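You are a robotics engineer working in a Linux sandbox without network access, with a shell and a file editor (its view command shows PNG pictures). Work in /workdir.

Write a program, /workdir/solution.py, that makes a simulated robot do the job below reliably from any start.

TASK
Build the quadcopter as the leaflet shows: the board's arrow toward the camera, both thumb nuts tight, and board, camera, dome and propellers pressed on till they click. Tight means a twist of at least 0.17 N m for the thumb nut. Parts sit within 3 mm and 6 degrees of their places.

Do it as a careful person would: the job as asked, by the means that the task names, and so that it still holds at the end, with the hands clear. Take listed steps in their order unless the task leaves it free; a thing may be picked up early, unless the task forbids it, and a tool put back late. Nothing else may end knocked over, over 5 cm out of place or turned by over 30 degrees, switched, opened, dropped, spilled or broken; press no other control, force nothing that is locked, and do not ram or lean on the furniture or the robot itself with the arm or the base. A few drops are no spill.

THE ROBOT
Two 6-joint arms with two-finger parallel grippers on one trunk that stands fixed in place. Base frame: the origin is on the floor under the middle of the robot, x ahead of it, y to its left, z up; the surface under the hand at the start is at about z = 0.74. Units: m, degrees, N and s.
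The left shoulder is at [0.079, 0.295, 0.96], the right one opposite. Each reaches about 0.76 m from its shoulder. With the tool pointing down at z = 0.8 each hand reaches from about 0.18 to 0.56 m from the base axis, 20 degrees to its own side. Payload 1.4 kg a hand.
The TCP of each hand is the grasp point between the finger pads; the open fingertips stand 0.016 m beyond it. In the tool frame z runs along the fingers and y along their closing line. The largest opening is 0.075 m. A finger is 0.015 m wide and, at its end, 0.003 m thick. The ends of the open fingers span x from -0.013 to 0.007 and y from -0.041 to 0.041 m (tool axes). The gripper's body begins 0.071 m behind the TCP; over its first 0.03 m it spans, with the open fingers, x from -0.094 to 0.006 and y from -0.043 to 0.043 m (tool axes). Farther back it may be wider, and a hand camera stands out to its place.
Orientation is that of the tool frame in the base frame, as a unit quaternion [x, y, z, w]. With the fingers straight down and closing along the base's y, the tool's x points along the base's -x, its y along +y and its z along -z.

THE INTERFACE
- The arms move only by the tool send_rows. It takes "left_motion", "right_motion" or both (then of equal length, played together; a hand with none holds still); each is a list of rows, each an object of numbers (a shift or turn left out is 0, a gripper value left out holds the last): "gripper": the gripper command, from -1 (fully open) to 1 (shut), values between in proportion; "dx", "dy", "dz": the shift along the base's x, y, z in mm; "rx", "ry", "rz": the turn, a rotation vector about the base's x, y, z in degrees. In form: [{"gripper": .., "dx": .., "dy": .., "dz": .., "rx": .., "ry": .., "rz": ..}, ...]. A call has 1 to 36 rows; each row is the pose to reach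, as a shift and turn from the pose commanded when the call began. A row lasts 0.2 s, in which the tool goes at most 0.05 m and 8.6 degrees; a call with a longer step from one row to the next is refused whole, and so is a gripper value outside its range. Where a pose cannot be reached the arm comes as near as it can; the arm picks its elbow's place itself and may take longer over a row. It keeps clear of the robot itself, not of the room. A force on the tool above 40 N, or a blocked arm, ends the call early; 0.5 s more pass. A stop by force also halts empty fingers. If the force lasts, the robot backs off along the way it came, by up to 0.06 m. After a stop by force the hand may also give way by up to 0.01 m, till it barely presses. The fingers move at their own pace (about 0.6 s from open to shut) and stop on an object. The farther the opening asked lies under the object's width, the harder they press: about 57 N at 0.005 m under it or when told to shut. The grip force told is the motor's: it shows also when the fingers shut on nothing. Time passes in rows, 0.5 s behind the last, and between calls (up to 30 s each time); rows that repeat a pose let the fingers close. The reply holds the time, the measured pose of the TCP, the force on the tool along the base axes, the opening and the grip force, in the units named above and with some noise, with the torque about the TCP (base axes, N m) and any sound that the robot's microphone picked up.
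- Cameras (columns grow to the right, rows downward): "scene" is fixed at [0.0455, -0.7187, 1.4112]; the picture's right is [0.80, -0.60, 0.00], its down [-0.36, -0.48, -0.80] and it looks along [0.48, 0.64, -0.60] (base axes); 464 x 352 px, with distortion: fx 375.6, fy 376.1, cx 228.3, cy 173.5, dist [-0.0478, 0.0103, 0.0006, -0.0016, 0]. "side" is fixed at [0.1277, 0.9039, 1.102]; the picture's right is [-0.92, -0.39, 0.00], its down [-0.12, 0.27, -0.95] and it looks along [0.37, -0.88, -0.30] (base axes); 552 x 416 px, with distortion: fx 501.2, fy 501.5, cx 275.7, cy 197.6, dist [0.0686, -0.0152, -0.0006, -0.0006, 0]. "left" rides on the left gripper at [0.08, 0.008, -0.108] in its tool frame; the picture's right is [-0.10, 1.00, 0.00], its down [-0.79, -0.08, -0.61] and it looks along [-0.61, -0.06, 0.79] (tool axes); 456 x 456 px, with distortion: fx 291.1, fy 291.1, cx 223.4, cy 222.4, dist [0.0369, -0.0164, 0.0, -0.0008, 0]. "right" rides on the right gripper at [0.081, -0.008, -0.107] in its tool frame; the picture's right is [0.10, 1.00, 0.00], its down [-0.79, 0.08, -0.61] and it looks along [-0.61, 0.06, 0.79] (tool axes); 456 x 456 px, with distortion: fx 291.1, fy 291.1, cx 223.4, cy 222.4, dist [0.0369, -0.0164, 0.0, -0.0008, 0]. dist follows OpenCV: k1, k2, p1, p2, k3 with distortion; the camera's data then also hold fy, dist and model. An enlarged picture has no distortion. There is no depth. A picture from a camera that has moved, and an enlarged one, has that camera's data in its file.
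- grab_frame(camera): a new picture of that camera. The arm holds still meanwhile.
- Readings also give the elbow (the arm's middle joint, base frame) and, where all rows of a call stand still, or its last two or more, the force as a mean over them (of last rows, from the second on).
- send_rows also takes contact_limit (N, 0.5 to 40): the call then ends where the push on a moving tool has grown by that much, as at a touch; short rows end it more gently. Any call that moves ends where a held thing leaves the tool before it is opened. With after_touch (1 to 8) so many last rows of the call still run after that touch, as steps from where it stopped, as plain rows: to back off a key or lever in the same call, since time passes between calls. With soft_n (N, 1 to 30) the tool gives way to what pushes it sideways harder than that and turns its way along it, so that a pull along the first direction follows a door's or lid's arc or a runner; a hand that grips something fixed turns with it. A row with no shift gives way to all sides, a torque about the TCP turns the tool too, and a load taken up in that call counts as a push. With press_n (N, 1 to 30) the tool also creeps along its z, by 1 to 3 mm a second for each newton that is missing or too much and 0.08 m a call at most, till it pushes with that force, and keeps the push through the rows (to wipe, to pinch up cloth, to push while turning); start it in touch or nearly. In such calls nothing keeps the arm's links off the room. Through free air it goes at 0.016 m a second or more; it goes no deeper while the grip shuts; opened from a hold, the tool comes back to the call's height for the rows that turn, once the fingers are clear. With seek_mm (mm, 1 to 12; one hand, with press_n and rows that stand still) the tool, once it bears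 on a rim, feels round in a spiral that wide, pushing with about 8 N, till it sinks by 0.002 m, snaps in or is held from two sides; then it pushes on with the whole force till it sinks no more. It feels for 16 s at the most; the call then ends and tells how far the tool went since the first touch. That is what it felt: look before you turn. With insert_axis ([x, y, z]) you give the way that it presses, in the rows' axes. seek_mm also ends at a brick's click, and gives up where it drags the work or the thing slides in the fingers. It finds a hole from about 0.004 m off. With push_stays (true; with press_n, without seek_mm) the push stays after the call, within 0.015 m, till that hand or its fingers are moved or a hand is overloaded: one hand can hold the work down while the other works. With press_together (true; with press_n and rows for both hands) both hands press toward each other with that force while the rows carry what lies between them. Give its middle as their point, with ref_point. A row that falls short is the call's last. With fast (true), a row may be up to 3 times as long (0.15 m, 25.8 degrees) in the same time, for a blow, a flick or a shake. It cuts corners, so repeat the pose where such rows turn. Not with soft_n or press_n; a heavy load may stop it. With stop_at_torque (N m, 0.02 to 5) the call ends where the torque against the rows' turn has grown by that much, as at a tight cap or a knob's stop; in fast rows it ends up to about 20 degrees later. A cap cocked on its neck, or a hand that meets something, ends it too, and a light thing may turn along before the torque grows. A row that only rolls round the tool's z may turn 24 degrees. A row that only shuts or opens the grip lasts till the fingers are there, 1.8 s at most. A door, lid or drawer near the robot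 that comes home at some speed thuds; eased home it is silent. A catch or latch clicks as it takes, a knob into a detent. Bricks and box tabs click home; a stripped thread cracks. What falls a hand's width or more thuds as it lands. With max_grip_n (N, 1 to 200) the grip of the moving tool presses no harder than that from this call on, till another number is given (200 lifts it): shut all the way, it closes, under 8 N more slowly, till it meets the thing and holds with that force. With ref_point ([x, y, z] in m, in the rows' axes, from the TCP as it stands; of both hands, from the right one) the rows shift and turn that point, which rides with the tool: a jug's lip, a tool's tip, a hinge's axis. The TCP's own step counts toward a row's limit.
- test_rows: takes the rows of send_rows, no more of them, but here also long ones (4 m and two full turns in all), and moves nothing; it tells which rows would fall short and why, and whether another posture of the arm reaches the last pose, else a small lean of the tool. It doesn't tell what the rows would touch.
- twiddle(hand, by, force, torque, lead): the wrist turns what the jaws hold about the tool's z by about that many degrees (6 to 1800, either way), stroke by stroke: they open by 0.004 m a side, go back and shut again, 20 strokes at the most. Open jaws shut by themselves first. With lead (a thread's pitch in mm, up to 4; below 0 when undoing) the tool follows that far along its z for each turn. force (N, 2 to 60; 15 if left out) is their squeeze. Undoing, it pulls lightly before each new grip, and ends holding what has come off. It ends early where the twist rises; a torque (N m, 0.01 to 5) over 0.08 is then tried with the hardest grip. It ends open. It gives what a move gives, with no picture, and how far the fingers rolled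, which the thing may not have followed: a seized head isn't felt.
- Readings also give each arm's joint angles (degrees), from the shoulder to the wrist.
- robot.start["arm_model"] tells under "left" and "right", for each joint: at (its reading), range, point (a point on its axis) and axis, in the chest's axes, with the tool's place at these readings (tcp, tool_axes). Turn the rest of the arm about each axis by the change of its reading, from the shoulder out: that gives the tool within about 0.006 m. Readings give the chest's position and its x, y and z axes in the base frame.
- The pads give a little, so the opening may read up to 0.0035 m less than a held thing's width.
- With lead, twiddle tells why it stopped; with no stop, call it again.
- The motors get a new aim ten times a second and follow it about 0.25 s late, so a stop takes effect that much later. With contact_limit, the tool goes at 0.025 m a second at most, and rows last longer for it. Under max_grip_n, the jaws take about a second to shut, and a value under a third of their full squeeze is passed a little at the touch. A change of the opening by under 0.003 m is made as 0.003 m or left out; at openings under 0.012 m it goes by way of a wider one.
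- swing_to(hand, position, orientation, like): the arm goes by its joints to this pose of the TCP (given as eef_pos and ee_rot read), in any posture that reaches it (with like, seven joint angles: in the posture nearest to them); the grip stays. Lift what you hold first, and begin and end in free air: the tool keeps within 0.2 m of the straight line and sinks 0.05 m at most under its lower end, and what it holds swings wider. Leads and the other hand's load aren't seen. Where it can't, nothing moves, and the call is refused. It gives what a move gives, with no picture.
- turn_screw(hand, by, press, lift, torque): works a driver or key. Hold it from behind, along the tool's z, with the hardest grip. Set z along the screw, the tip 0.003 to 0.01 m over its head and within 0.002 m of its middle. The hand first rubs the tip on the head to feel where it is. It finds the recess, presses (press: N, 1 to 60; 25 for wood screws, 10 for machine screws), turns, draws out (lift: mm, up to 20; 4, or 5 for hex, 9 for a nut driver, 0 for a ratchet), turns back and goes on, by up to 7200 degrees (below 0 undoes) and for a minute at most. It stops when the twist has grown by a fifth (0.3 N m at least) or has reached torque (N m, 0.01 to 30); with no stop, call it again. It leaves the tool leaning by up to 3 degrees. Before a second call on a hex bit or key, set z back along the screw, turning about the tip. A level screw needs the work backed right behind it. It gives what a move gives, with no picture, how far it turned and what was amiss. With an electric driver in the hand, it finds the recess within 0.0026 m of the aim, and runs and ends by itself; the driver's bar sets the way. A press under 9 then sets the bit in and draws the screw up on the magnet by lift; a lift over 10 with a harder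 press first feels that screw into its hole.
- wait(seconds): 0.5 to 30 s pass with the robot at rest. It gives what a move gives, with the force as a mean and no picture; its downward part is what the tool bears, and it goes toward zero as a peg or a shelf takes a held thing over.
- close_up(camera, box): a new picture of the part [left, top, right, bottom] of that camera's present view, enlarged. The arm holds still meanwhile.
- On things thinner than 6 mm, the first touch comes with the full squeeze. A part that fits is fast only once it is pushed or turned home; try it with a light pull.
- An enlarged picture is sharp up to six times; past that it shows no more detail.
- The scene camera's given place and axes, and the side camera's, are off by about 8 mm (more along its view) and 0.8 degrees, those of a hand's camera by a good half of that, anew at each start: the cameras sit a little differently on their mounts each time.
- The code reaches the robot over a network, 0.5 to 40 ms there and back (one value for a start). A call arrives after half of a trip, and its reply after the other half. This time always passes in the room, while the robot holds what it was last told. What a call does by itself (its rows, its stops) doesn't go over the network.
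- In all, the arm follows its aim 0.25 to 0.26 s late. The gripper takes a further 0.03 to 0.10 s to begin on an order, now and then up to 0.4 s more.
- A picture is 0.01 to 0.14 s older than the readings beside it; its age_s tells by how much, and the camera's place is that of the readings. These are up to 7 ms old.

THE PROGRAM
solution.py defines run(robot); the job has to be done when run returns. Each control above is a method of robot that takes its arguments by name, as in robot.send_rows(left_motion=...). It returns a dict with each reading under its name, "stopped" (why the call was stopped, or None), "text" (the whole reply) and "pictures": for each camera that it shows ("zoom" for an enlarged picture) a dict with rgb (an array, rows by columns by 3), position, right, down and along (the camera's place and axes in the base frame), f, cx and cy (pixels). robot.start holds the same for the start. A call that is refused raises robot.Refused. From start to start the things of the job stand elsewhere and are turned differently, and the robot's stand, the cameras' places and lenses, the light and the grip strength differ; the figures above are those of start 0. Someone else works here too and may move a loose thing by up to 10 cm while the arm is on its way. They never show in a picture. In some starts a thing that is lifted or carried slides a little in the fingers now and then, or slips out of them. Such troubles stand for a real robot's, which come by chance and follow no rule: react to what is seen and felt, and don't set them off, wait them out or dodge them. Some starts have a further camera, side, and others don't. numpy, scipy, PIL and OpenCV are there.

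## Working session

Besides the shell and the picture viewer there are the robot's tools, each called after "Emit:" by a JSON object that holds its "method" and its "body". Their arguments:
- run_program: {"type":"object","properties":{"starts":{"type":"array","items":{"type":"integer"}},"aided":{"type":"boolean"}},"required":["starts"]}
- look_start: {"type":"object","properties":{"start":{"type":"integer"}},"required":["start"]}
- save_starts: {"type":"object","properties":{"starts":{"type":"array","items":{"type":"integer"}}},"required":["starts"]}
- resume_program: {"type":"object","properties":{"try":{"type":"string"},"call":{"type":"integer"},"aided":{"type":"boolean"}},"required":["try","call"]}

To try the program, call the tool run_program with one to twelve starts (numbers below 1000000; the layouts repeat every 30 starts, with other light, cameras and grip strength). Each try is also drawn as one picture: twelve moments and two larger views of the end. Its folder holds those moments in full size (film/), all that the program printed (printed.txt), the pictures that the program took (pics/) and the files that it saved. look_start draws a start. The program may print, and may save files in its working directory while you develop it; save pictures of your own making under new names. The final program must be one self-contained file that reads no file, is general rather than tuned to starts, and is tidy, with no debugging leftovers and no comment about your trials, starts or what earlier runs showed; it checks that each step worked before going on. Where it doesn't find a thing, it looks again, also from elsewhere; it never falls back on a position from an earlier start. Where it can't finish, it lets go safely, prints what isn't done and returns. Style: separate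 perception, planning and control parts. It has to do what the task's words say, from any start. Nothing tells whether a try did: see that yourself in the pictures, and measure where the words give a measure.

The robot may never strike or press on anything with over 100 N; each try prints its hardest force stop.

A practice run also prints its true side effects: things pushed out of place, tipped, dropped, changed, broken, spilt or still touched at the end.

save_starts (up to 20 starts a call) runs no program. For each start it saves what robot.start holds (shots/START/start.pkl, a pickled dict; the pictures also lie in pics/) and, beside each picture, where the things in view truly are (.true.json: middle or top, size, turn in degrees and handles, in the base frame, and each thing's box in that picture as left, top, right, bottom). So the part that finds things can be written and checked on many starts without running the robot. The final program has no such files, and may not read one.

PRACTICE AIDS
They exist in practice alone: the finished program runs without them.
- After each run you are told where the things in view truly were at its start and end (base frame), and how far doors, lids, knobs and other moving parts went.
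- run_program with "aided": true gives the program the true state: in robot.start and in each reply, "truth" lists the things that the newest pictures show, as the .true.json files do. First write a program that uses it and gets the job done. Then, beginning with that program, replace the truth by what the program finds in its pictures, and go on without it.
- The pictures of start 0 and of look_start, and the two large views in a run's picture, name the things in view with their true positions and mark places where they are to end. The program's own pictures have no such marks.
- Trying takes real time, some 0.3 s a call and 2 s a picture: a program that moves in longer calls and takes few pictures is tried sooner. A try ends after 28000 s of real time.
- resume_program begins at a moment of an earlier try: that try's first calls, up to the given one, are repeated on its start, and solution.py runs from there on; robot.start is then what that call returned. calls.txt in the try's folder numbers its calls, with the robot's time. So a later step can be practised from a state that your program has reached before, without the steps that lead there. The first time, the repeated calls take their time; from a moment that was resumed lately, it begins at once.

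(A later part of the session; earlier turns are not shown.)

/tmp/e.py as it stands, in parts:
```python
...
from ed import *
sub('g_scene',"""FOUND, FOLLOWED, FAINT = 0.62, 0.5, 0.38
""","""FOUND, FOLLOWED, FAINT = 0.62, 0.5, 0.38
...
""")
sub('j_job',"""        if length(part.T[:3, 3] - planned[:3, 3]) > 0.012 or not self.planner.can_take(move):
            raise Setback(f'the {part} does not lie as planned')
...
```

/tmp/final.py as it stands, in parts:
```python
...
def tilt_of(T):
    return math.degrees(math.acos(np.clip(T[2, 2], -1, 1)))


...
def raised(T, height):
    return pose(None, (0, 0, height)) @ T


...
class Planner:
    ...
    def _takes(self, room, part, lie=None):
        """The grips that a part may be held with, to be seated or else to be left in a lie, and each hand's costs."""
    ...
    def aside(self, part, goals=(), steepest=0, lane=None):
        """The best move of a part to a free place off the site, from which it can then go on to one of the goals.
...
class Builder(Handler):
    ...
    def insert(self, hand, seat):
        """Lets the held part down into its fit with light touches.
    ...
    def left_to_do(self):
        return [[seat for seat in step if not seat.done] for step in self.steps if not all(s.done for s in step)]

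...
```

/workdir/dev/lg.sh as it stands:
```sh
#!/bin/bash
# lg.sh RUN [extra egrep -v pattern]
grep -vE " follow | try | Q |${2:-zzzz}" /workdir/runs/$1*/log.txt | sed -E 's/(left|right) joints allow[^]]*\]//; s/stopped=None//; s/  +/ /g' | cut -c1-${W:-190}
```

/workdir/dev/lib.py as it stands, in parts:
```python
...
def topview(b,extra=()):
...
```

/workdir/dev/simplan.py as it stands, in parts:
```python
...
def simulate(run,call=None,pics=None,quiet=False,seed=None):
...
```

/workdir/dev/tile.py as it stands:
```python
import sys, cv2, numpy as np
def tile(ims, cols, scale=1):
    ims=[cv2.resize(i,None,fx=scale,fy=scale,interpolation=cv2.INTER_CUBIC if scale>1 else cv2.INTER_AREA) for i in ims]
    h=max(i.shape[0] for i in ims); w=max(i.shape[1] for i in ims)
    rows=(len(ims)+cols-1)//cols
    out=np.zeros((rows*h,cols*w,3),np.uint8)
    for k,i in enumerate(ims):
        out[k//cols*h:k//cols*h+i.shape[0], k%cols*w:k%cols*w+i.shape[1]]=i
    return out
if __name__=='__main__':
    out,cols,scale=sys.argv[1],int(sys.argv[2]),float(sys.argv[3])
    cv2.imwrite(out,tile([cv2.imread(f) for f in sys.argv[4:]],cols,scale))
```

```bash
cd /workdir; cat src/h_plan.py
```

```text
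# ======================================================================================
# Planning: grips, room for the gripper, and places on the table
# ======================================================================================

# How high over its seat a part first meets its fit, and how high it rests until it is fastened (mm).
FITS = {'camera': (4.5, 1.5), 'board': (4.5, 1.3), 'arm': (11, 0), 'plate': (18.3, 0.5), 'nut': (14.3, 6),
        'guard': (19.5, 0), 'prop': (8, 1.5), 'battery': (13, 0), 'dome': (7, 1.5)}
CLICKING = ('camera', 'board', 'prop', 'dome')


class Seat:
    """A place that the leaflet shows for a part: a pose on the hub, or on the part in another seat."""

    def __init__(self, base, kind, colour, x=0.0, y=0.0, z=0.0, yaw=0.0):
        self.base, self.kind, self.colour = base, kind, colour
        self.local = place(yaw=yaw) @ place(x * MM, y * MM, z * MM)
        self.entry, self.rest = np.array(FITS[kind]) * MM
        self.part, self.done = None, False

    def __str__(self):
        return f'{self.colour} {self.kind}'

    @property
    def parent(self):
        return self.base.part if isinstance(self.base, Seat) else self.base

    @property
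    def T(self):
        return self.parent.T @ self.local

    def poses(self):
        """All poses of a part that fill this seat."""
        return [self.T @ place(yaw=yaw) for yaw in range(0, 360, PERIODS.get(self.kind, 360) or 30)]

    def turn_like(self, goal):
        """Of the poses that fill this seat, settles on the one that is turned most like a goal."""
        self.local = inv(self.parent.T) @ min(self.poses(), key=lambda T: abs(wrap(yaw_of(inv(T) @ goal))))

    def is_filled(self, off):
        """Whether a part that lies off this seat by a twist is in it, fastened or not."""
        turned = abs(off[5]) if PERIODS.get(self.kind, 360) and self.kind != 'prop' else 0
        return (length(off[:2]) < 2.5 * MM and off[2] < 2 * MM + (0 if self.done else self.rest)
                and max(length(off[3:5]), turned) < 5 * DEG)


def leaflet(hub):
    """The seats, step by step. The hub's camera is toward its -y, and the board's arrow toward the board's -y."""
    arms = {yaw: Seat(hub, 'arm', colour, REACH, yaw=yaw) for yaw, colour in ARM_COLOURS.items()}
    plate = Seat(hub, 'plate', 'black', 0, 0, BEAM)
    return [[Seat(hub, 'camera', 'red', 0, SOCKET_AT, DECK)], [Seat(hub, 'board', 'green', 0, 0, DECK)],
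            list(arms.values()),
            [plate],
            [Seat(hub, 'nut', 'purple', side * STUD, 0, PLATE) for side in (-1, 1)],
            [Seat(arm, 'guard', 'yellow', 0, 0, BEAM) for arm in arms.values()],
            [Seat(arm, 'prop', PROP_COLOURS[yaw], 0, 0, MOTOR) for yaw, arm in arms.items()],
            [Seat(plate, 'battery', 'teal', 0, 0, PLATE - BEAM)], [Seat(hub, 'dome', 'white', 0, MAST_AT, MAST)]]


ANY = tuple(range(0, 360, 15))
TILTS = (-10, 0, 8, 16, 24, 32, 40, 48)
# Where a part may be pinched: the middle and the fingertips' height (mm), the width (mm), the headings, and a cost.
HOLDS = {
    'hub': [((0, MAST_AT, 30), 11.8, ANY, 0)],
    'camera': [((0, 0, 8), 22, (90, 270), 0), ((0, -5.5, 6), 29, (0, 180), 3)],
    'board': [((0, 0, 6.2), 36, (0, 90, 180, 270), 0)],
    'arm': [((-52, 0, 13), 16, (0, 180), 0), ((0, 0, 26.5), 27.9, ANY, 0.5)],
    'plate': [((0, 0, 7), 44.2, (90, 270), 0)],
    'nut': [((0, 0, 9), 24.6, ANY, 0)],
    'guard': [((0, 0, 2.5), 39.2, ANY, 0), ((0, 0, 6.5), 39.2, ANY, 1.5)],
    'prop': [((0, 0, 3), 15, ANY, 0), ((0, 0, 9.8), 15, ANY, 3)],
    'battery': [((0, 0, 15), 36.7, (90, 270), 0)],
    'dome': [((0, 0, 2.5), 34.1, ANY, 0)],
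}
# Where a part that lies on its side may also be pinched between its top and its bottom: the middle and the width (mm).
HOLDS_ACROSS = {'arm': [((-40, 0, 12.2), 24.4)], 'battery': [((-13, 0, 15), 30), ((13, 0, 15), 30)],
                'camera': [((0, 0, 12), 24)], 'nut': [((0, 0, 10.5), 21)], 'prop': [((0, 0, 8), 16)],
                'dome': [((0, 0, 8), 16)], 'board': [((0, 0, 6), 12)]}
# The turns of the tool (degrees) with which a part may be set down on an edge, to drop onto its base when let go.
SLANTS = [(0, pitch, 0) for pitch in (0, -6, 6, -12, 12, -20, 20, -30, 30)] + [(-35, 0, 0), (35, 0, 0)]
PINCH = np.array([1, 0, 10]) * MM
FINGERTIP = np.array([(6.8, 0, 15), (5.1, 0, 16), (-3.3, 0, 16), (-5.4, 0, 15)]) * MM
# The room left beside each finger when taking a part, and when letting it go.
TAKE_GAP, LEAVE_GAP = 6 * MM, 4 * MM
NUT_OPENING = 0.036


def gripper_points():
    """Points along the edges of the shut gripper and of its camera, and how each moves with the opening."""
    camera, rails = box(74, 103, -20, 20, -137, -105, 'black'), box(-94, 7, -52, 52, -71, -58, 'black')
    model = Model([Solid(solid.rings, solid.colour) for solid in gripper_solids(0) + [camera, rails]])
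    points, slides = [], []
    for a, b in model.edges[:, :2]:
        solid = np.searchsorted(model.first_corner, a, side='right') - 1
        hull, ends = model.hulls(model.corners)[solid], model.corners[[a, b]]
        finger, count = abs(hull[:, 1].mean()) > 0.5 * MM and np.ptp(hull[:, 1]) < 30 * MM, length(ends[1] - ends[0])
        points.append(np.linspace(*ends, int(count / (4 * MM if ends[0, 2] > -30 * MM else 10 * MM)) + 2))
        slides.append(np.full(len(points[-1]), np.sign(hull[:, 1].mean()) / 2 if finger else 0.0))
    points, slides = np.vstack(points), np.concatenate(slides)
    keep = np.unique(np.c_[np.rint(points / (2 * MM)), slides], axis=0, return_index=True)[1]
    return points[keep], np.outer(slides[keep], (0, 1, 0))


GRIPPER_POINTS, GRIPPER_SLIDES = gripper_points()


def gripper_cloud(tools, openings):
    """The gripper's points at each of many tool poses."""
    points = GRIPPER_POINTS + GRIPPER_SLIDES * np.reshape(openings, (-1, 1, 1))
    return points @ tools[:, :3, :3].transpose(0, 2, 1) + tools[:, None, :3, 3]


def holding_down(hand):
    """The pose on the hub at which a hand's shut fingertips hold it down, leaning out of the other hand's way."""
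    spot = np.array([-22 * hand.side, MAST_AT, DECK]) * MM
    return pose(rz(90 - 10 * hand.side) @ rx(-47 * hand.side) @ DOWN, spot) @ place(z=-16 * MM)


class Relief:
    """The heights of some bodies on a grid: what is met by anything that comes straight down."""

    def __init__(self, bodies, corner, size, cell, floor):
        self.corner, self.cell = np.array(corner[:2]), cell
        self.heights = np.full([int(s / cell) for s in size], floor, np.float32)
        hulls = [hull for model, T in bodies for hull in model.hulls(apply(T, model.corners))]
        for hull in sorted(hulls, key=lambda h: h[:, 2].max()):
            cells = np.rint((hull[:, :2] - self.corner)[:, ::-1] / cell * 16).astype(np.int32)
            cv2.fillConvexPoly(self.heights, cv2.convexHull(cells), float(hull[:, 2].max()), shift=4)

    @classmethod
    def of_table(cls, bodies):
        return cls(bodies, GRID[0, 0], np.array(GRID.shape[:2]) * CELL + 1e-6, CELL / 2, TABLE - 3 * MM)

    def grown(self, by):
        wider = copy.copy(self)
        wider.heights = cv2.dilate(self.heights, disc(round(by / self.cell)))
        return wider

    def under(self, points):
        cells = np.rint((points[..., :2] - self.corner) / self.cell).astype(int)
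        return self.heights[tuple(np.clip(cells[..., k], 0, self.heights.shape[k] - 1) for k in (0, 1))]

    def clearance(self, clouds):
        return (clouds[..., 2] - self.under(clouds)).min(axis=-1)


def steepness(tools):
    """The whole degrees by which each tool points away from straight down."""
    return np.rint(np.degrees(np.arccos(np.clip(-tools[:, 2, 2], -1, 1))))


def upright_holds(kind):
    """Tool poses on a part that stands upright, with their widths and costs."""
    for (point, width, headings, cost), tilt in itertools.product(HOLDS[kind], TILTS):
        for heading in headings:
            R = aimed((0, 0, 0), heading, tilt)[:3, :3]
            offset = np.r_[(R @ PINCH)[:2], (FINGERTIP @ R[2]).min()]
            yield pose(R, np.array(point) * MM - offset), width * MM, cost + (tilt < 0)


def fallen_holds(kind):
    """Tool poses on a part from all round, with their widths and costs."""
    pinches = [(place(*np.add(point, (0, 0, up)) * MM, heading), width, cost)
               for point, width, headings, cost in HOLDS[kind] for heading in headings for up in (4, 8)]
    pinches += [(pose(rx(side), np.array(point) * MM), width, 0)
                for point, width in HOLDS_ACROSS.get(kind, ()) for side in (-90, 90)]
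    for (T, width, cost), pitch in itertools.product(pinches, range(0, 360, 10)):
        yield T @ pose(ry(pitch)) @ pose(None, -PINCH), width * MM, cost


class Grips:
    """Ways to hold a part: the tool's poses in its frame on taking it and on leaving it, the widths and the costs."""

    def __init__(self, model, picks, widths, costs, tools=None):
        self.model, self.picks, self.widths, self.costs = model, np.array(picks), np.array(widths), np.array(costs)
        self.tools = self.picks if tools is None else tools

    @classmethod
    def of_loose(cls, part, holds, lie):
        """Those holds at which the open fingers come straight down past the part itself when it lies so."""
        lie, grips = pose(lie[:3, :3]), cls(part.model, *zip(*holds))
        grips = grips.only(steepness(lie @ grips.picks) < 55)
        grips.costs = grips.costs + steepness(lie @ grips.picks) / 12
        own = Relief([(part.model, lie)], (-0.12, -0.12), (0.24, 0.24), 0.5 * MM, -1.0).grown(1.5 * MM)
        return grips.only(np.all([own.clearance(gripper_cloud(lie @ grips.picks, grips.widths + 2 * gap)) > 1 * MM
                                  for gap in (3 * MM, TAKE_GAP)], axis=0))

    @classmethod
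    def of_held(cls, part):
        return cls(part.model, [inv(part.local)], [part.parent.opening], [0.0])

    def only(self, keep):
        return Grips(self.model, self.picks[keep], self.widths[keep], self.costs[keep], self.tools[keep])

    def slanted(self, lie):
        """These grips at each slant that keeps the gripper over the table while it leaves the part to lie so."""
        lie, n = pose(lie[:3, :3]), len(self.picks)
        grips, floor = self.only(np.tile(np.arange(n), len(SLANTS))), apply(lie, self.model.corners)[:, 2].min()
        tools = lie @ grips.picks @ np.repeat([pose(turn(np.array(slant) * DEG)) for slant in SLANTS], n, axis=0)
        poses = tools @ np.linalg.inv(grips.picks)
        tools[:, 2, 3] += floor - (poses[:, 2, :3] @ self.model.corners.T).min(axis=1) - poses[:, 2, 3]
        grips.tools = inv(lie) @ tools
        grips.costs = grips.costs + np.repeat(np.linalg.norm(SLANTS, axis=1), n) / 3 + steepness(tools) / 24
        grips = grips.only(steepness(tools) < 65)
        clouds = gripper_cloud(lie @ grips.tools, grips.widths + 2 * LEAVE_GAP)
        return grips.only(clouds[..., 2].min(axis=1) > floor - 3 * MM)


class Room:
    """Rates tool poses by the arm's reach and by how near the gripper comes to things.

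    A move that is under way is judged more leniently than one that is being chosen.
    """

    def __init__(self, bodies, unknown, under_way=False):
        self.relief, self.unknown = Relief.of_table(bodies), unknown
        self.margins = [self.relief.grown(by * MM) for by in (2, 6, 10)]
        self.least_gap, self.least_margin = (-0.5 * MM, -2.5) if under_way else (2 * MM, 0)

    def costs(self, hand, tools, openings):
        """The cost of coming straight down to each pose; infinite where that can't be done."""
        tools, openings = tools.reshape(-1, 4, 4), np.broadcast_to(openings, tools.shape[:-2]).ravel()
        margin = np.minimum(hand.gauge.margin(tools), hand.gauge.margin(raised(tools, 0.07)))
        costs, within = np.full(len(tools), np.inf), np.nonzero(margin > self.least_margin)[0]
        clouds = gripper_cloud(tools[within], openings[within])
        tight = [relief.clearance(clouds) < self.least_gap for relief in self.margins]
        trunk = np.any((clouds[..., 0] < 0.15) & (np.abs(clouds[..., 1]) < 0.2), axis=1)
        unknown = np.mean(clouds[..., 2] < self.unknown.under(clouds), axis=1)
        roll = np.abs(hand.linkage.solve(tools[within])[:, 5])
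        costs[within] = np.where(tight[0] | trunk, np.inf, 2.5 * tight[1] + tight[2] + 8 * np.sqrt(unknown)
                                 + 0.15 * np.maximum(12 - margin[within], 0) + (roll / 110) ** 2)
        return costs


class Move:
    """Which hand takes which part with which grip, and the pose that it brings it to.

    A move with a seat mounts the part there; one with a stroke rakes it over the table by that shift of the hand.
    """

    def __init__(self, cost, hand, part, tool, width, goal, stroke=None):
        self.cost, self.hand, self.part, self.tool, self.width, self.goal = cost, hand, part, tool, width, goal
        self.seat, self.stroke = None, stroke


def footprint(part, lie):
    """Points that cover the outline of a part from above when it lies so."""
    own = Relief([(part.model, lie)], (-0.12, -0.12), (0.24, 0.24), 1 * MM, -1.0)
    return np.unique(np.rint((np.argwhere(own.heights > 0) * own.cell + own.corner) / (4 * MM)), axis=0) * 4 * MM


def hooks(part, toward):
    """Poses at which the shut fingertips stand behind an edge of a part, the spots that they catch, and a cost."""
    own, heading = Relief.of_table([(part.model, part.T)]), math.degrees(math.atan2(-toward[1], -toward[0]))
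    own.heights = np.maximum(own.heights, TABLE + 0.5 * MM)
    near, far, fingers = own.grown(2 * MM), own.grown(4 * MM), GRIPPER_POINTS[GRIPPER_POINTS[:, 2] > -40 * MM]
    steps, across = np.arange(-0.08, 0.08, 0.004), np.cross(toward, (0, 0, 1))
    shifts = np.array([pose(None, (x, y, 0)) for x in steps for y in steps])
    for roll, tilt in itertools.product((0, 90, -90), (24, 32, 40, 46, 52, 58)):
        tools = shifts @ aimed(part.middle, heading, tilt) @ place(yaw=roll)
        tools[:, 2, 3] += 1 * MM - far.clearance(fingers @ tools[0, :3, :3].T + tools[:, None, :3, 3])
        drawn = fingers @ tools[0, :3, :3].T + tools[:, None, :3, 3] + 0.018 * toward
        depths = -np.max([near.clearance(drawn + aside * MM * across) for aside in (-10, -5, 0, 5, 10)], axis=0)
        for k in np.nonzero(depths > 3 * MM)[0]:
            spot = drawn[k, np.argmax(near.under(drawn[k]) - drawn[k, :, 2])]
            yield tools[k], spot, tilt / 12 + 400 * max(8 * MM - depths[k], 0) + 100 * (drawn[k, :, 2].min() - TABLE)


def slide(part, spot, step):
    """The poses that a part takes on the table while a spot of it is drawn along, step by step."""
    T, local, corners = part.T, apply(inv(part.T), spot), part.model.corners[:, :2]
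    for count in itertools.count(1):
        lever = T[:2, :2] @ (local[:2] - corners.mean(axis=0))
        yaw = (lever[0] * step[1] - lever[1] * step[0]) / (corners.var(axis=0).sum() + lever @ lever)
        T = place(*(spot + count * step)[:2], TABLE, yaw_of(T) + yaw / DEG) @ place(*-local[:2])
< truncated lines 275-347 >
...ts part."""
        room, opening = self.room(move.part, under_way=True), move.width + 2 * TAKE_GAP - 2 * MM
        return np.isfinite(room.costs(move.hand, (move.part.T @ move.tool)[None], opening)[0])

    def can_leave(self, move, goal):
        """Suits a move to how its part now lies in the fingers, and tells whether there is room at the goal."""
        room = self.room(move.part)
        held = self._takes(room, move.part, None if move.seat else goal)[0]
        costs = held.costs + room.costs(move.hand, goal @ held.tools, held.widths + 2 * LEAVE_GAP - 2 * MM)
        if not np.isfinite(costs).any():
            return False
        move.tool = held.tools[np.argmin(costs)]
        return not self.blockers(move.part, goal)

    def blockers(self, part, goal):
        """The loose parts that lie where a part is to go."""
        needed = Relief.of_table([(part.model, goal)]).grown(4 * MM)
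        return [other for other in self.in_zone(needed) if other is not part]

    def under_holder(self, move):
        """The loose parts that are in the way of the other hand when it holds the hub down for a move."""
        holder = next(hand for hand in self.scene.hands if hand is not move.hand)
        cloud = gripper_cloud((self.scene.hub.T @ holding_down(holder))[None], 0)
        return [part for part in self.scene.those('loose') if part.kind not in ('hub', 'camera')
                and Relief.of_table([(part.model, part.T)]).grown(10 * MM).clearance(cloud)[0] < 6 * MM]

    def steadying(self, hand, spot):
        """The best grip of a mounted motor that leaves room for the other hand to turn above a spot; or None."""
        grips, moves = self.grips['arm'], []
        openings = grips.widths + 2 * TAKE_GAP
        for arm in self.scene.those('mounted', 'arm'):
            clouds = gripper_cloud(arm.T @ grips.tools, openings)
            apart = np.linalg.norm(clouds[..., :2] - spot[:2], axis=2) + np.maximum(TABLE + 0.1 - clouds[..., 2], 0)
            costs = grips.costs / 2 + self.room(arm).costs(hand, arm.T @ grips.tools, openings)
            costs += np.where(apart.min(axis=1) > 0.115, 150 * np.maximum(0.14 - apart.min(axis=1), 0), np.inf)
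            k = np.argmin(costs)
            moves.append(Move(costs[k], hand, arm, grips.tools[k], grips.widths[k], arm.T))
        return min((move for move in moves if np.isfinite(move.cost)), key=lambda move: move.cost, default=None)

    def pushing(self, part):
        """The best way to set the shut fingertips on top of a part; or None."""
        top = (0, 0, part.model.corners[:, 2].max())
        tools = np.array([aimed(top, heading) @ place(-PINCH[0], 0, -16 * MM) for heading in ANY])
        room = self.room(part)
        moves = [Move(cost, hand, part, tool, 0, part.T) for hand in self.scene.hands
                 for cost, tool in zip(room.costs(hand, part.T @ tools, 0), tools) if np.isfinite(cost)]
        return min(moves, key=lambda move: move.cost, default=None)

    def onward(self, hand, seats):
        """Where to go with a part that is still held after a setback: on to its place if it can, else aside."""
        part, hub, move = hand.held, self.scene.hub, None
        hand.balks += 1
        if hub.state != 'unseen' and hand.balks < 3:
            move = (self.direct(hub, [self.site], 50) if part is hub else
                    self._seating([(seat, part) for seat in seats if str(seat) == str(part) and not seat.part], 26))
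        return move or self.aside(part)

    def clear(self, parts, lane=None):
        """A move that sets one of some parts aside, and not into a lane; or None."""
        return next(filter(None, (self.aside(part, lane=lane) for part in parts)), None)

    def rake(self, part):
        """The best stroke of the shut fingertips that draws a part to where it can be gripped; or None."""
        room, grips, moves = self.room(part), self.grips[part.kind], []
        anyhow = {hand: grips.costs for hand in self.scene.hands}
        for hand in self.scene.hands:
            toward, best = unit((hand.linkage.foot - part.middle) * (1, 1, 0)), {}
            found = [hook for hook in hooks(part, toward) if hand.gauge.margin(hook[0]) > 0]
            costs = room.costs(hand, np.array([tool for tool, _, _ in found]), 0) if found else []
            for (tool, spot, own_cost), cost in zip(found, costs):
                key = tuple(np.rint(spot[:2] / 0.01))
                cost += own_cost + self._shunned(hand, part, inv(part.T) @ tool)
                if cost < best.get(key, (np.inf,))[0]:
                    best[key] = cost, tool, spot
            for cost, tool, spot in best.values():
                for count, T in zip(range(1, 10), slide(part, spot, 0.01 * toward)):
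                    stroke, corners = (0.01 * count + 0.007) * toward, apply(T, part.model.corners)
                    if (room.margins[1].under(corners).max() > TABLE or abs(yaw_of(inv(part.T) @ T)) > 40
                            or np.isinf(room.costs(hand, pose(None, stroke) @ tool, 0)[0])):
                        break
                    taking = self._cheapest(room, T @ grips.tools, grips.widths + 2 * TAKE_GAP, anyhow)[0]
                    moves.append(Move(cost + 0.1 * count + taking, hand, part, inv(part.T) @ tool, 0, T, stroke))
        return min((move for move in moves if np.isfinite(move.cost)), key=lambda move: move.cost, default=None)

    def uncover(self, part):
        """A move toward getting at a part that can't be gripped: it clears the lane before it, or rakes it nearer."""
        offset = min((hand.linkage.foot - part.middle for hand in self.scene.hands), key=length)
        lane = Relief.of_table([(Model([box(-50, 190, -65, 65, 0, 90, 'grey')]),
                                 place(*part.middle[:2], TABLE, math.degrees(math.atan2(offset[1], offset[0]))))])
        others = sorted((other for other in self.in_zone(lane) if other is not part),
                        key=lambda other: length(other.middle - part.middle))
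        tools = raised(part.T @ self.grips[part.kind].tools, 0.07)
        if part.fallen:
            return self.clear(others, lane)
        if max(hand.gauge.margin(tools).max() for hand in self.scene.hands) > 3:
            return self.clear(others, lane) or self.rake(part)
        return self.rake(part) or self.clear(others, lane)

    def site_move(self):
        """The next move toward having the hub on its site."""
        hub = self.scene.hub
        return (self.clear(self.in_zone(self.zone(self.site, 95))) or self.direct(hub, [self.site], 24)
                or self.direct(hub, [self.site], 48) or self.clear(self.in_zone(self.zone(self.site)))
                or self.aside(hub, [self.site], 48) or self.uncover(hub))

    def next_move(self, seats):
        """The best move that fills one of the seats, or else one that prepares for it; None if there is neither."""
        hub, site = self.scene.hub, self.site if self.site is not None else self.choose_site()
        move = self.clear([part for part in self.scene.parts if part.askew and part is not hub])
        if move:
            return move
        off_site = length(hub.T[:2, 3] - site[:2, 3]) > 0.015 or abs(wrap(yaw_of(inv(site) @ hub.T))) > 8
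        if not self.scene.those('mounted', 'arm') and (off_site or self.overhang(hub.T, 6) > self.overhang(site, 12)):
            return self.site_move()
        self.site = hub.T
        pairs = [(seat, part) for seat in seats for part in self.scene.those('loose', seat.kind, seat.colour)]
        in_the_way = self.in_zone(self.zone(self.scene.hub.T))
        if seats[0].kind not in ('camera', 'board'):
            far = self.cut_off()
            move = (self.clear([part for part in in_the_way if part.kind != seats[0].kind] + far)
                    or next(filter(None, map(self.uncover, far)), None))
            if move:
                return move
        for steepest in (16, 24):
            move = self._seating(pairs, steepest)
            if move:
                return move.part.kind == 'camera' and self.clear(self.under_holder(move)) or move
            for part in in_the_way + [part for _, part in pairs]:
                goals = [T for seat, same in pairs if same is part for T in seat.poses()[:4]]
                move = self.aside(part, goals, steepest)
                if move:
                    return move
        return next(filter(None, (self.uncover(part) for part in dict.fromkeys(part for _, part in pairs))), None)

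    def _seating(self, pairs, steepest):
        """The best move of a part straight into a seat, among some pairs of a seat and a part; or None."""
        moves = []
        for seat, part in pairs:
            move = None if self.blockers(part, seat.T) else self.direct(part, seat.poses(), steepest, seat.parent)
            if move:
                move.seat = seat
                moves.append(move)
        return min(moves, key=lambda move: move.cost, default=None)

    def zone(self, site, radius=None):
        """A relief of the room that the quadcopter needs at a site; with a radius, of that for the hub alone."""
        solids = [prism(circle(0, 0, radius or 105), 0, 90, 'grey')]
        if radius is None:
            solids += [prism(circle(REACH, 0, 72), 0, 90, 'grey').turned(yaw) for yaw in ARM_COLOURS]
        return Relief.of_table([(Model(solids), site)])

    def in_zone(self, zone):
        return [part for part in self.scene.those('loose') if part.kind != 'hub'
                and zone.under(apply(part.T, part.model.corners)).max() > TABLE]

    def overhang(self, site, radius):
        """The share of some circles (mm) round the motors that is not over the bare table with the hub at a site."""
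        rims = [(x * MM, y * MM, 0) for motor in circle(0, 0, REACH, 4, 45) for x, y in circle(*motor, radius, 12)]
        return np.mean(self.unknown.under(apply(site, rims)) > TABLE)

    def choose_site(self):
        """A place for the hub, near the robot with its mast away from it, for which little must be cleared.

        The arms rest on the pods under their motors, so these have to stand on the table.
        """
        def cost(site):
            return (len(self.in_zone(self.zone(site))) + len(self.in_zone(self.zone(site, 95))) + 20 * abs(site[1, 3])
                    + (site[0, 3] / 0.355) ** 10 + 300 * self.overhang(site, 14) + 10 * self.overhang(site, 25))

        self.site = min((place(x, y, TABLE, -90) for x in np.arange(0.355, 0.43, 0.01)
                         for y in (-0.04, -0.02, 0, 0.02, 0.04)), key=cost)
        return self.site

    def aside(self, part, goals=(), steepest=0, lane=None):
        """The best move of a part to a free place off the site, from which it can then go on to one of the goals.

        A fallen part is stood up there if that can be done, and else laid on a side from which it can be done next.
        """
        room, grips, hands = self.room(part), self.grips[part.kind], self.scene.hands
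        onward = {hand: grips.costs for hand in hands}
        if len(goals) and not part.fallen:
            costs = np.where(steepness(grips.tools) <= steepest, grips.costs, np.inf)
            onward = {hand: costs + np.min([room.costs(hand, goal @ grips.tools, grips.widths + 2 * LEAVE_GAP)
                                            for goal in goals], axis=0) for hand in hands}
        move = self._lay(room, part, part.lies[0], lane, grips, onward)
        for lie in part.lies[1:-1] if part.fallen or part.state == 'held' else ():
            if move is None:
                grips = Grips.of_loose(part, fallen_holds(part.kind), lie).slanted(part.lies[0])
                move = self._lay(room, part, lie, lane, grips, {hand: grips.costs for hand in hands})
        return move

    def _places(self, room, part, lie, lane):
        """The poses in which a part may lie free of other things, the best first, and their costs."""
        taken = (room.relief.heights > TABLE) | (self.zone(self.site).heights > TABLE)
        taken |= cv2.resize(self.unknown.heights, taken.shape[::-1], interpolation=cv2.INTER_NEAREST) > TABLE
        if lane is not None:
            taken |= lane.heights > TABLE
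        space = copy.copy(room.relief)
        space.heights = cv2.distanceTransform((~taken).astype(np.uint8), cv2.DIST_L2, 3) * space.cell
        yaws = range(0, 360, 30 if part.period or part.fallen or part.state == 'held' else 360)
        points = itertools.product(np.arange(0.23, 0.6, 0.02), np.arange(-0.54, 0.55, 0.02))
        spots = np.reshape([place(x, y, TABLE, yaw) for x, y in points if space.under(np.array([x, y])) > 0.02
                            for yaw in yaws], (-1, 4, 4))
        covered = footprint(part, lie) @ spots[:, :2, :2].transpose(0, 2, 1) + spots[:, None, :2, 3]
        gaps = space.under(covered).min(axis=1)
        costs = 60 * np.maximum(0.035 - gaps, 0) + 2 * np.linalg.norm(spots[:, :2, 3] - part.T[:2, 3], axis=1)
        for failure in self.failures:
            costs += 4 * (np.linalg.norm(spots[:, :2, 3] - failure.goal[:2, 3], axis=1) < 0.03)
        order = np.array([k for k in np.argsort(costs) if gaps[k] > 0.008], int)
        return spots[order] @ lie, costs[order]

    def _lay(self, room, part, lie, lane, grips, onward):
        """The best move of a part to a free place, given the grips for taking it again and their later costs."""
        later = room if part.kind == 'hub' else self.room(part, more=[(FINISHED, self.site)])
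        (held, takes), (spots, crowding) = self._takes(room, part, lie), self._places(room, part, lie, lane)
        reached, best = np.zeros(len(spots), bool), None
        for hand, costs in takes.items():
            for k in [k for k in np.argsort(costs)[:24] if np.isfinite(costs[k])]:
                reached |= hand.gauge.margin(spots @ held.tools[k]) > 5
        for index in np.nonzero(reached)[0][:400] if len(grips.picks) else ():
            cost, hand, k = self._cheapest(room, spots[index] @ held.tools, held.widths + 2 * LEAVE_GAP, takes)
            cost += crowding[index]
            if cost < (best.cost if best else np.inf):
                cost += self._cheapest(later, spots[index] @ grips.picks, grips.widths + 2 * TAKE_GAP, onward)[0]
                if cost < (best.cost if best else np.inf):
                    best = Move(cost, hand, part, held.picks[k], held.widths[k], spots[index])
        return best

    @staticmethod
    def _cheapest(room, tools, openings, other_costs):
        """The least cost of some tool poses, given what each costs elsewhere, with its hand and its index."""
        options = []
        for hand, before in other_costs.items():
            ks = np.argsort(np.where(hand.gauge.margin(tools) > 0, before, np.inf))[:8]
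            total = before[ks] + room.costs(hand, tools[ks], openings[ks])
            options.append((total.min(), hand, ks[np.argmin(total)]))
        return min(options, key=lambda option: option[0])
```

```bash
cd /workdir; export OMP_NUM_THREADS=1 OPENBLAS_NUM_THREADS=1; sed -i "s/sub('g_scene'/sub('g_scene.py'/; s/sub('j_job'/sub('j_job.py'/" /tmp/e.py; python3 /tmp/e.py; python3 dev/final.py; W=170 dev/lg.sh 049_start301 "rows" | awk '$1>=262 && $1<=290'; ls runs/049_start301 | grep -E "^o02[678]"; cat dev/x_drop.py
```

```text
2509 lines
unused ['run']
undefined []
262 257s confirm red arm 0.84 535.60 (0.92 1.00) 0.43
262 257s SNAP 262
270 264s take error [-0.5 1.35 0.48 0.03 0.07 0.09]
271 265s gripped blue prop 14.20 15.00
273 266s held blue prop 0.77 165.00 [ 0.38 0.23 0.06 1.13 -0.47 0.22] free 0.77 [ 0.32 0.31 0.22 1.59 -0.53 0.27]
276 270s DROPPED blue prop
279 272s askew? blue prop 288 [0.69, 0.81, 0.81]
280 272s askew blue prop 0.78 96.20 [39.25 36.03 75.19] 96.92 -4.68
280 272s SNAP 280
280 272s MOVE blue prop left 15.47 tilt 90.00 [39.25 36.03] [37. 28.] 180.00 aside
283 278s SETBACK the blue prop does not lie as planned
o0262_confirm.jpg
o0262_look.jpg
o0266_look.jpg
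o0267_inspect.jpg
o0269_inspect.jpg
o0273_held.jpg
o0279_look.jpg
o0280_askew.jpg
o0282_look.jpg
o0283_inspect.jpg
def run(robot):
    b=Builder(Spy(robot)); b.survey(); P=b.planner; P.choose_site(); sc=b.scene
    rng=np.random.default_rng(int(abs(sc.hub.T[0,3]*1e5))); checkpoint(b)
    kinds=['arm','arm']+list(rng.permutation(['nut','prop','battery','dome','camera','board','guard'])[:3]); rng.shuffle(kinds)
    for kind in kinds:
        ps=[p for p in sc.those('loose',kind) if not p.askew]; rng.shuffle(ps)
        m=next(filter(None,(P.aside(p) for p in ps)),None)
        if m is None: continue
        h,p=m.hand,m.part; story=[]
        try:
            b.take(m)
            for _ in range(40):
                a=rng.uniform(0,6.28); T=pose(turn(np.array([np.cos(a),np.sin(a),0])*rng.uniform(20,45)*DEG*(.3 if kind=='guard' else 1))@h.T[:3,:3],h.T[:3,3])
                T=raised(T,.045-b.lowest(h,T))
                if h.gauge.margin(T)>5 and h.gauge.margin(raised(T,.05))>5 and P.room(p).margins[1].clearance(gripper_cloud(T[None],.07))[0]>0.003: 
                    h.line(raised(T,.05)); h.line(T); break
            h.set_opening(h.opening+.02)
        except b.troubles as e: story.append(f'!{e}')
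        log('DROPPED',p); c0=DEV.calls; shaken=True
        for n in range(8):
            try:
                if shaken: shaken=False; b.recover()
                if not any(q.state=='held' or q.askew or (q.state=='unseen' and not q.sought) for q in sc.parts): break
                if not sc.those('unseen') and not sc.those('held') and not P.clear([q for q in sc.parts if q.askew]): story.append('NOPLAN'); break
                b.advance(); story.append(' '.join(f'{q.kind}:{tilt_of(q.T):.0f}/{(q.T[2,3]-TABLE)/MM:.0f}' for q in sc.parts if q.askew) or 'ok')
            except b.troubles as e: story.append(f'!{e}'); log('SETBACK',e); shaken=True
            checkpoint(b,shaken)
        print(p,c0,DEV.calls,story,'LEFT:',[str(q) for q in sc.parts if q.askew or q.state=='unseen'])
        if any(q.askew or q.state!='loose' for q in sc.parts): break
    b.left_to_do=lambda:[]
    b.finish()
```

```bash
cd /workdir; python3 dev/tile.py v/a.png 4 0.9 runs/049_start301/o0279_look.jpg runs/049_start301/o0280_askew.jpg runs/049_start301/o0282_look.jpg runs/049_start301/o0283_inspect.jpg $(ls runs/049_start303/o01[34]*.jpg | tail -4); W=170 dev/lg.sh 049_start303 "rows" | awk '$1>=130 && $1<=150'; ls runs/049_start303/snap*; ls runs/049_start319/snap*; cat runs/049_start319/printed.txt
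```

```text
132 106s take error [-0.05 -1.03 -1.96 -0.12 0.12 0.02]
133 107s gripped white arm 15.40 16.00
135 108s held white arm 0.79 304.80 [-0.68 0.41 1.34 -0.07 -0.41 0.63] free 0.81 [-1.02 0.34 1.68 -0.18 -0.38 0.56]
138 111s DROPPED white arm
142 116s askew? white arm 1728 [0.76, 0.75]
143 116s askew white arm 0.75 399.00 [43.98 30.9 75.63] 82.80 -3.73
143 116s SNAP 143
runs/049_start303/snap_102.pkl
runs/049_start303/snap_120.pkl
runs/049_start303/snap_143.pkl
runs/049_start303/snap_84.pkl
runs/049_start319/snap_103.pkl
runs/049_start319/snap_126.pkl
runs/049_start319/snap_144.pkl
runs/049_start319/snap_163.pkl
runs/049_start319/snap_183.pkl
runs/049_start319/snap_201.pkl
runs/049_start319/snap_76.pkl
runs/049_start319/snap_84.pkl
red arm 80 84 ['!the red arm is not where it was', 'ok'] LEFT: []
red camera 98 126 ['camera:90/11', 'ok'] LEFT: []
teal battery 140 144 ['ok'] LEFT: []
white arm 157 183 ['arm:89/20', 'ok'] LEFT: []
green board 197 201 ['board:180/27', 'NOPLAN'] LEFT: ['green board']
```

View /workdir/v/a.png

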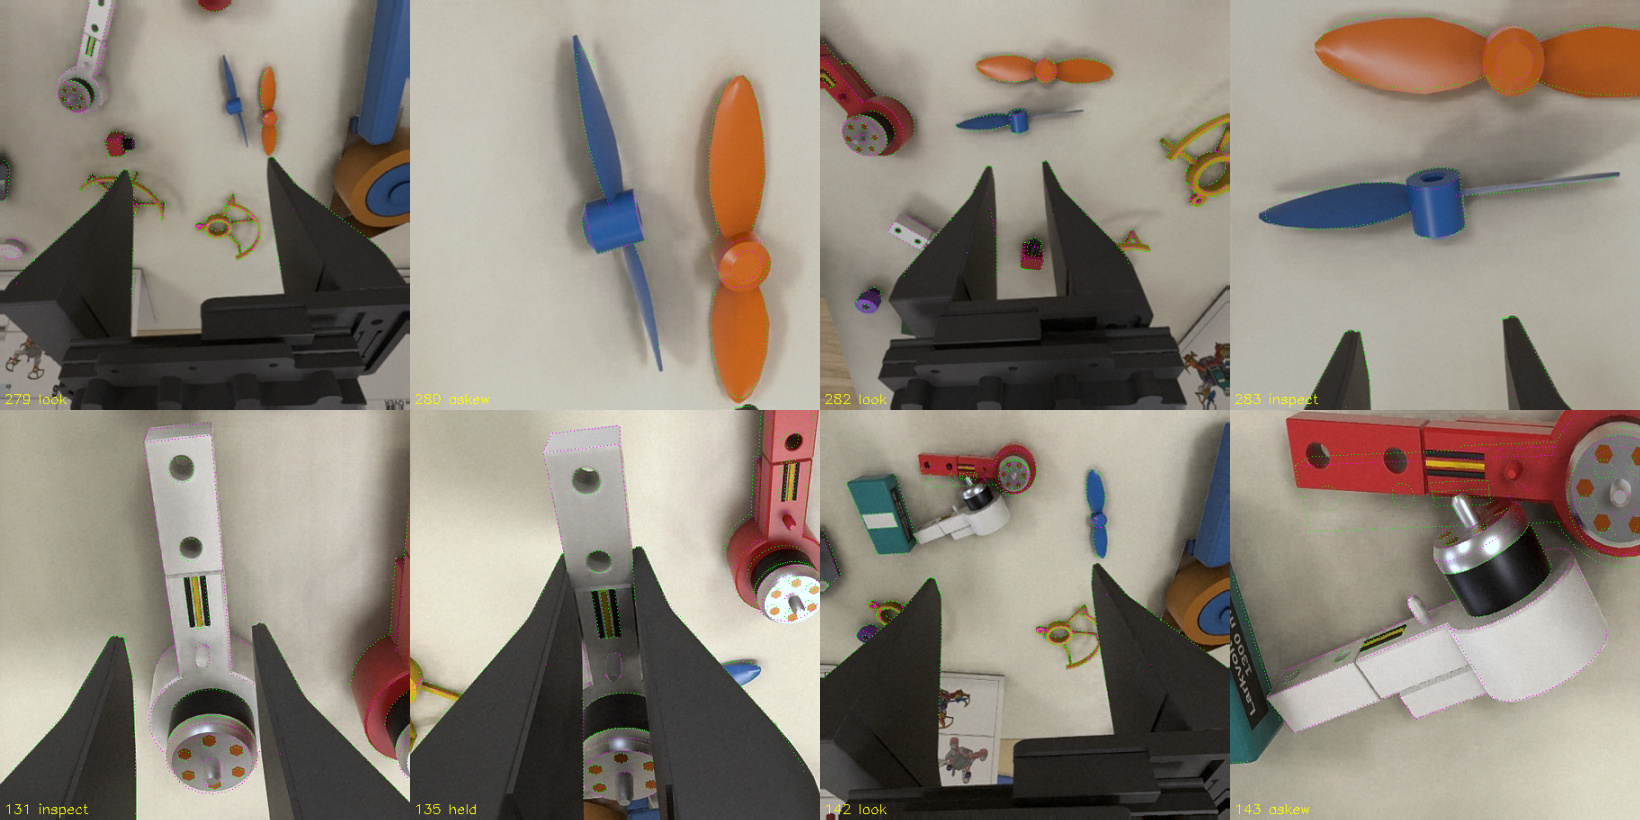

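```bash
cd /workdir; export OMP_NUM_THREADS=1 OPENBLAS_NUM_THREADS=1; cat dev/simall.sh; ls dev; cat dev/sim.py 2>/dev/null | head -50; sed -n 273,349p src/h_plan.py
```

```text
#!/bin/bash
# simall.sh : planner dry run on one snapshot of each of the 30 layouts
cd /workdir; export OMP_NUM_THREADS=1 OPENBLAS_NUM_THREADS=1; rm -f /tmp/sp_[ab]_*
A="044_start150 044_start151 044_start152 045_start153 044_start154 044_start155 046_start186 044_start157 045_start158 045_start159 044_start160 045_start161 045_start162 045_start163"
B="046_start164 046_start165 046_start166 045_start167 046_start168 046_start169 046_start170 046_start171 045_start172 046_start233 046_start174 046_start175 044_start176 046_start177"
python3 dev/simplan.py a $A > /tmp/a.txt 2>&1 &
python3 dev/simplan.py b $B > /tmp/b.txt 2>&1; wait
cat /tmp/a.txt /tmp/b.txt | sed -E 's/RAKE (\w+) c([0-9]+) t[0-9]+ L([0-9]+) turn-?[0-9]+/R:\1\/\3/g; s/_start/:/' | cut -c1-${W:-230}
allt.pkl
ba.pkl
ba.py
base.py
camsz.py
ed.py
ex1.py
ex2.py
ex3.py
far.py
final.py
fing.py
fp.json
fr.py
full.sh
hooks.py
kinerr.py
kinerr2.py
lay.py
lay2.py
lg.sh
lib.py
mk.sh
mounts.pkl
ov.py
ov2.py
par.json
pm.py
rect.py
rep.py
res.sh
scene5.py
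setp.py
showlog.py
simall.sh
simplan.py
slips.py
snap_s0.pkl
snap_s13.pkl
snap_s15.pkl
snap_s2.pkl
snap_s22.pkl
snap_s26.pkl
snap_s6.pkl
snap_s7.pkl
snap_s9.pkl
sum.sh
t1.py
t2.py
t3.py
t4.py
t5.py
t6.py
t7.py
t8.py
t9.py
tile.py
tries.pkl
x1.py
x2.py
x_drop.py
x_survey.py
xl.py
        yaw = (lever[0] * step[1] - lever[1] * step[0]) / (corners.var(axis=0).sum() + lever @ lever)
        T = place(*(spot + count * step)[:2], TABLE, yaw_of(T) + yaw / DEG) @ place(*-local[:2])
        yield T


# The rough shape of the finished quadcopter.
FINISHED = Model([prism(circle(0, 0, 75), 0, 65, 'grey'),
                  *[prism(circle(REACH, 0, 60), 0, 57, 'grey').turned(yaw) for yaw in ARM_COLOURS]])


class Planner:
    """Chooses the moves that fill the seats, and those that make way for them; it shuns what has failed before."""

    def __init__(self, scene):
        self.scene, self.site, self.failures = scene, None, []
        self.grips = {kind: Grips.of_loose(part, upright_holds(kind), np.eye(4))
                      for kind, part in {part.kind: part for part in scene.parts}.items()}
        # Wherever the table is not known to be bare, a thing may stand on it.
        self.unknown = Relief([], GRID[0, 0], np.array(GRID.shape[:2]) * CELL + 1e-6, CELL, 0)
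        self.unknown.heights[~scene.bare] = TABLE + 0.13

    def room(self, without, under_way=False, more=()):
        """The room among all parts but one, and more bodies."""
        parts = [p for p in self.scene.parts if p.root.state == 'loose' and not (p is without or p.rides_on(without))]
        bodies = [(p.model, p.T) for p in parts] + list(more)
        return Room(bodies, self.unknown, under_way or without.state == 'held')

    def cut_off(self):
        """The loose parts that would be out of the hands' reach behind the finished quadcopter, the nearest first."""
        room, parts = Room([(FINISHED, self.site)], self.unknown), []
        for part in sorted(self.scene.those('loose'), key=lambda part: part.T[0, 3]):
            if part.T[0, 3] > self.site[0, 3] + 0.1 and part.kind != 'hub':
                if min(costs.min() for costs in self._takes(room, part)[1].values()) > 15:
                    parts.append(part)
        return parts

    def _takes(self, room, part, lie=None):
        """The grips that a part may be held with, to be seated or else to be left in a lie, and each hand's costs."""
        if part.state == 'held':
            grips = Grips.of_held(part) if lie is None else Grips.of_held(part).slanted(lie)
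            return grips, {part.parent: grips.costs}
        grips = self.grips[part.kind]
        if part.fallen and lie is not None:
            grips = Grips.of_loose(part, fallen_holds(part.kind), part.T).slanted(lie)
        return grips, {hand: grips.costs + room.costs(hand, part.T @ grips.picks, grips.widths + 2 * TAKE_GAP)
                       + self._shunned(hand, part, grips.picks) for hand in self.scene.hands}

    def _shunned(self, hand, part, tools):
        """The cost of tool poses on a part for being like those with which a hand has failed there."""
        return sum(1.5 * (np.sum(tools[..., :3, :3] * failure.tool[:3, :3], axis=(-2, -1)) > 2.97)
                   for failure in self.failures if failure.part is part and failure.hand is hand)

    def direct(self, part, goals, steepest, watched=None):
        """The best move of a part to any of some poses, with the tool tilted by no more than steepest; or None.

        A part that is to be watched on the way should lie neither beyond the hand's camera nor behind the fingers.
        """
        room, best = self.room(part), None
        grips, hands = self._takes(room, part)
        for hand, takes in hands.items():
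            usable = np.nonzero(np.isfinite(takes) & (steepness(grips.tools) <= steepest))[0]
            usable = usable[np.argsort(takes[usable])[:60]]
            for goal in goals if len(usable) else ():
                tools = goal @ grips.tools[usable]
                costs = takes[usable] + room.costs(hand, tools, grips.widths[usable] + 2 * LEAVE_GAP)
                if watched:
                    ahead = np.sum((watched.T[:3, 3] - tools[:, :3, 3]) * tools[:, :3, 0], axis=1)
                    costs += np.maximum(np.where(ahead > 0, 150, 30) * (np.abs(ahead) - 0.07), 0)
                k = usable[np.argmin(costs)]
                if costs.min() < (best.cost if best else np.inf):
                    best = Move(costs.min(), hand, part, grips.tools[k], grips.widths[k], goal)
        return best

    def can_take(self, move):
        """Whether the hand of a move can still come down on its part."""
        room, opening = self.room(move.part, under_way=True), move.width + 2 * TAKE_GAP - 2 * MM
        return np.isfinite(room.costs(move.hand, (move.part.T @ move.tool)[None], opening)[0])
```

```bash
cd /workdir; export OMP_NUM_THREADS=1 OPENBLAS_NUM_THREADS=1; cat dev/simplan.py; (timeout 500 python3 dev/simplan.py a 049_start303:143 2>&1 | tail -5 | cut -c1-900)
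```

```text
exec(open('/workdir/dev/lib.py').read())
def nudge(b,p,rng):
    P=b.planner; rel=P.room(p).relief.grown(.004)
    for _ in range(30):
        a=rng.uniform(0,6.28); T=pose(None,np.array([np.cos(a),np.sin(a),0])*rng.uniform(.04,.1))@p.T; f=apply(T,np.c_[footprint(p,p.lies[0]),np.zeros(len(footprint(p,p.lies[0])))])
        if rel.under(f).max()<TABLE and P.unknown.under(f).max()<TABLE and min(length((h.linkage.foot-T[:3,3])[:2]) for h in b.hands)<max(.62,min(length((h.linkage.foot-p.T[:3,3])[:2]) for h in b.hands)): p.local=T; return True
def simulate(run,call=None,pics=None,quiet=False,seed=None):
    rng=np.random.default_rng(seed); done=set()
    b=load(run,call)
    if run.startswith('041') and call is None: remap(b,'/workdir/runs/'+run)
    P=b.planner; sc=b.scene; out=[]; n=0; t0=time.time()
    for p in sc.those('unseen'): p.state='loose'; p.local=place(.33,-.48,TABLE,0)
    while b.left_to_do() and n<90:
        seats=b.left_to_do()[0]; n+=1
        placed=next((s for s in seats if s.part),None)
        if placed:
            if placed.kind=='nut':
                hand=b.hands[0] if placed.T[1,3]>sc.hub.T[1,3] else b.hands[1]
                if P.steadying(b.other(hand),placed.part.T[:3,3]) is None: out.append('NOHOLD')
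                if not [h for h in range(180,-181,-5) if hand.gauge.margin(on_nut(placed.part,h))>4]: out.append('NOHEAD')
            placed.done=True; continue
        m=P.next_move(seats)
        if m is None:
            out.append(f'STUCK {seats[0]}'); 
            if pics is not None: pics.append(topview(b))
            break
        if seed is not None and id(m.part) not in done and rng.random()<.25:
            done.add(id(m.part))
            if nudge(b,m.part,rng): out.append('~'+m.part.kind); continue
        p=m.part; tilt=180-tilt_of(m.tool)
        if m.stroke is not None:
            out.append(f'RAKE {p.kind} c{m.cost:.0f} t{tilt:.0f} L{length(m.stroke)*1e3:.0f} turn{yaw_of(inv(p.T)@m.goal):.0f}')
            if pics is not None: pics.append(topview(b,[(p.model,m.goal),(gripper_model(0),p.T@m.tool)]))
        elif not m.seat: out.append(f'{p.kind}>{tilt:.0f}')
        elif m.cost>7: out.append(f'{p.kind}!{m.cost:.0f}')
        if m.seat:
            s=m.seat; s.turn_like(m.goal); s.part=p; s.done=p.kind!='nut'; p.state='mounted'; p.parent=s.parent; p.local=s.local
        else: p.local=m.goal
    print(run,n,(P.site[:2,3]*1000).round(),f'{time.time()-t0:.0f}s',' '.join(out),flush=True); return b
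if __name__=='__main__':
    pics=[]
    for r in sys.argv[2:]: simulate(r,pics=pics,seed=(int(os.environ['SEED'])*1000+int(r.split('start')[1])) if 'SEED' in os.environ else None)
    for i,p in enumerate(pics): cv2.imwrite(f'/tmp/sp_{sys.argv[1]}_{i}.png',p)
                           ~~~~~~~~^^^^^^^^^^^^^^^^^^^^^^^^^^^^^^^^^^^^^^^^^^^^^^^^^^^^^^^^^^^^^^^^^^^^^^^^^^^^^^^^^^^^^^^^^^^^^^^^^^^^^^^^^^^^
  File "/workdir/dev/simplan.py", line 9, in simulate
    b=load(run,call)
  File "<string>", line 29, in load
IndexError: list index out of range
```

```bash
cd /workdir; export OMP_NUM_THREADS=1 OPENBLAS_NUM_THREADS=1; cat > /tmp/s.py <<'E'
import sys; sys.path.insert(0,'/workdir/dev')
__name__='x'
exec(open('/workdir/dev/simplan.py').read())
simulate(sys.argv[1],int(sys.argv[2]))
E
(timeout 500 python3 /tmp/s.py 049_start303 143 2>&1 | tail -5 | cut -c1-900) & (timeout 500 python3 /tmp/s.py 049_start301 280 2>&1 | tail -5 | cut -c1-900); wait;  (timeout 500 python3 /tmp/s.py 049_start319 201 2>&1 | tail -5 | cut -c1-900)
```

```text
049_start301 29 [395.   0.] 6s prop>90 prop>60 board>0 hub>24 battery>32 nut>0 plate>0 dome>48
049_start303 13 [365.   0.] 11s board>0 dome>0 hub>24 plate>40 camera>40 battery>16 prop>0 STUCK white arm
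049_start319 32 [365. -20.] 12s battery>0 hub>24 board>130 board>60 plate>0 nut>0 guard>32 guard>32 guard>48 guard>32 dome>48
```

```bash
cd /workdir; export OMP_NUM_THREADS=1 OPENBLAS_NUM_THREADS=1; cat > /tmp/s.py <<'E'
import sys; sys.path.insert(0,'/workdir/dev')
__name__='x'
exec(open('/workdir/dev/simplan.py').read())
b=simulate('049_start303',143); P=b.planner; p=[q for q in b.scene.parts if q.askew][0]
print(p.T); print([ (str(s),s.done) for s in b.left_to_do()[0]])
cv2.imwrite('v/a.png',topview(b))
room=P.room(p)
for lie in p.lies:
    g,t=P._takes(room,p,lie); print(tilt_of(lie),len(g.picks),{h.name:(np.isfinite(c).sum(),c.min() if len(c) else None) for h,c in t.items()})
for dz in (0,.002,.004):
    p.local=raised(p.local,dz); m=P.aside(p); print(dz,m and (m.cost,m.hand.name,tilt_of(m.goal))); p.local=raised(p.local,-dz)
E
python3 /tmp/s.py
```

```text
049_start303 13 [365.   0.] 12s board>0 dome>0 hub>24 plate>40 camera>40 battery>16 prop>0 STUCK white arm
[[-0.38 -0.17 -0.91  0.44]
 [ 0.91  0.08 -0.4   0.31]
 [ 0.14 -0.98  0.13  0.76]
 [ 0.    0.    0.    1.  ]]
[('white arm', False)]
0.0 2 {'left': (np.int64(0), np.float64(inf)), 'right': (np.int64(0), np.float64(inf))}
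90.0 0 {'left': (np.int64(0), None), 'right': (np.int64(0), None)}
90.0 10 {'left': (np.int64(0), np.float64(inf)), 'right': (np.int64(0), np.float64(inf))}
180.0 0 {'left': (np.int64(0), None), 'right': (np.int64(0), None)}
0 None
0.002 None
0.004 None
```

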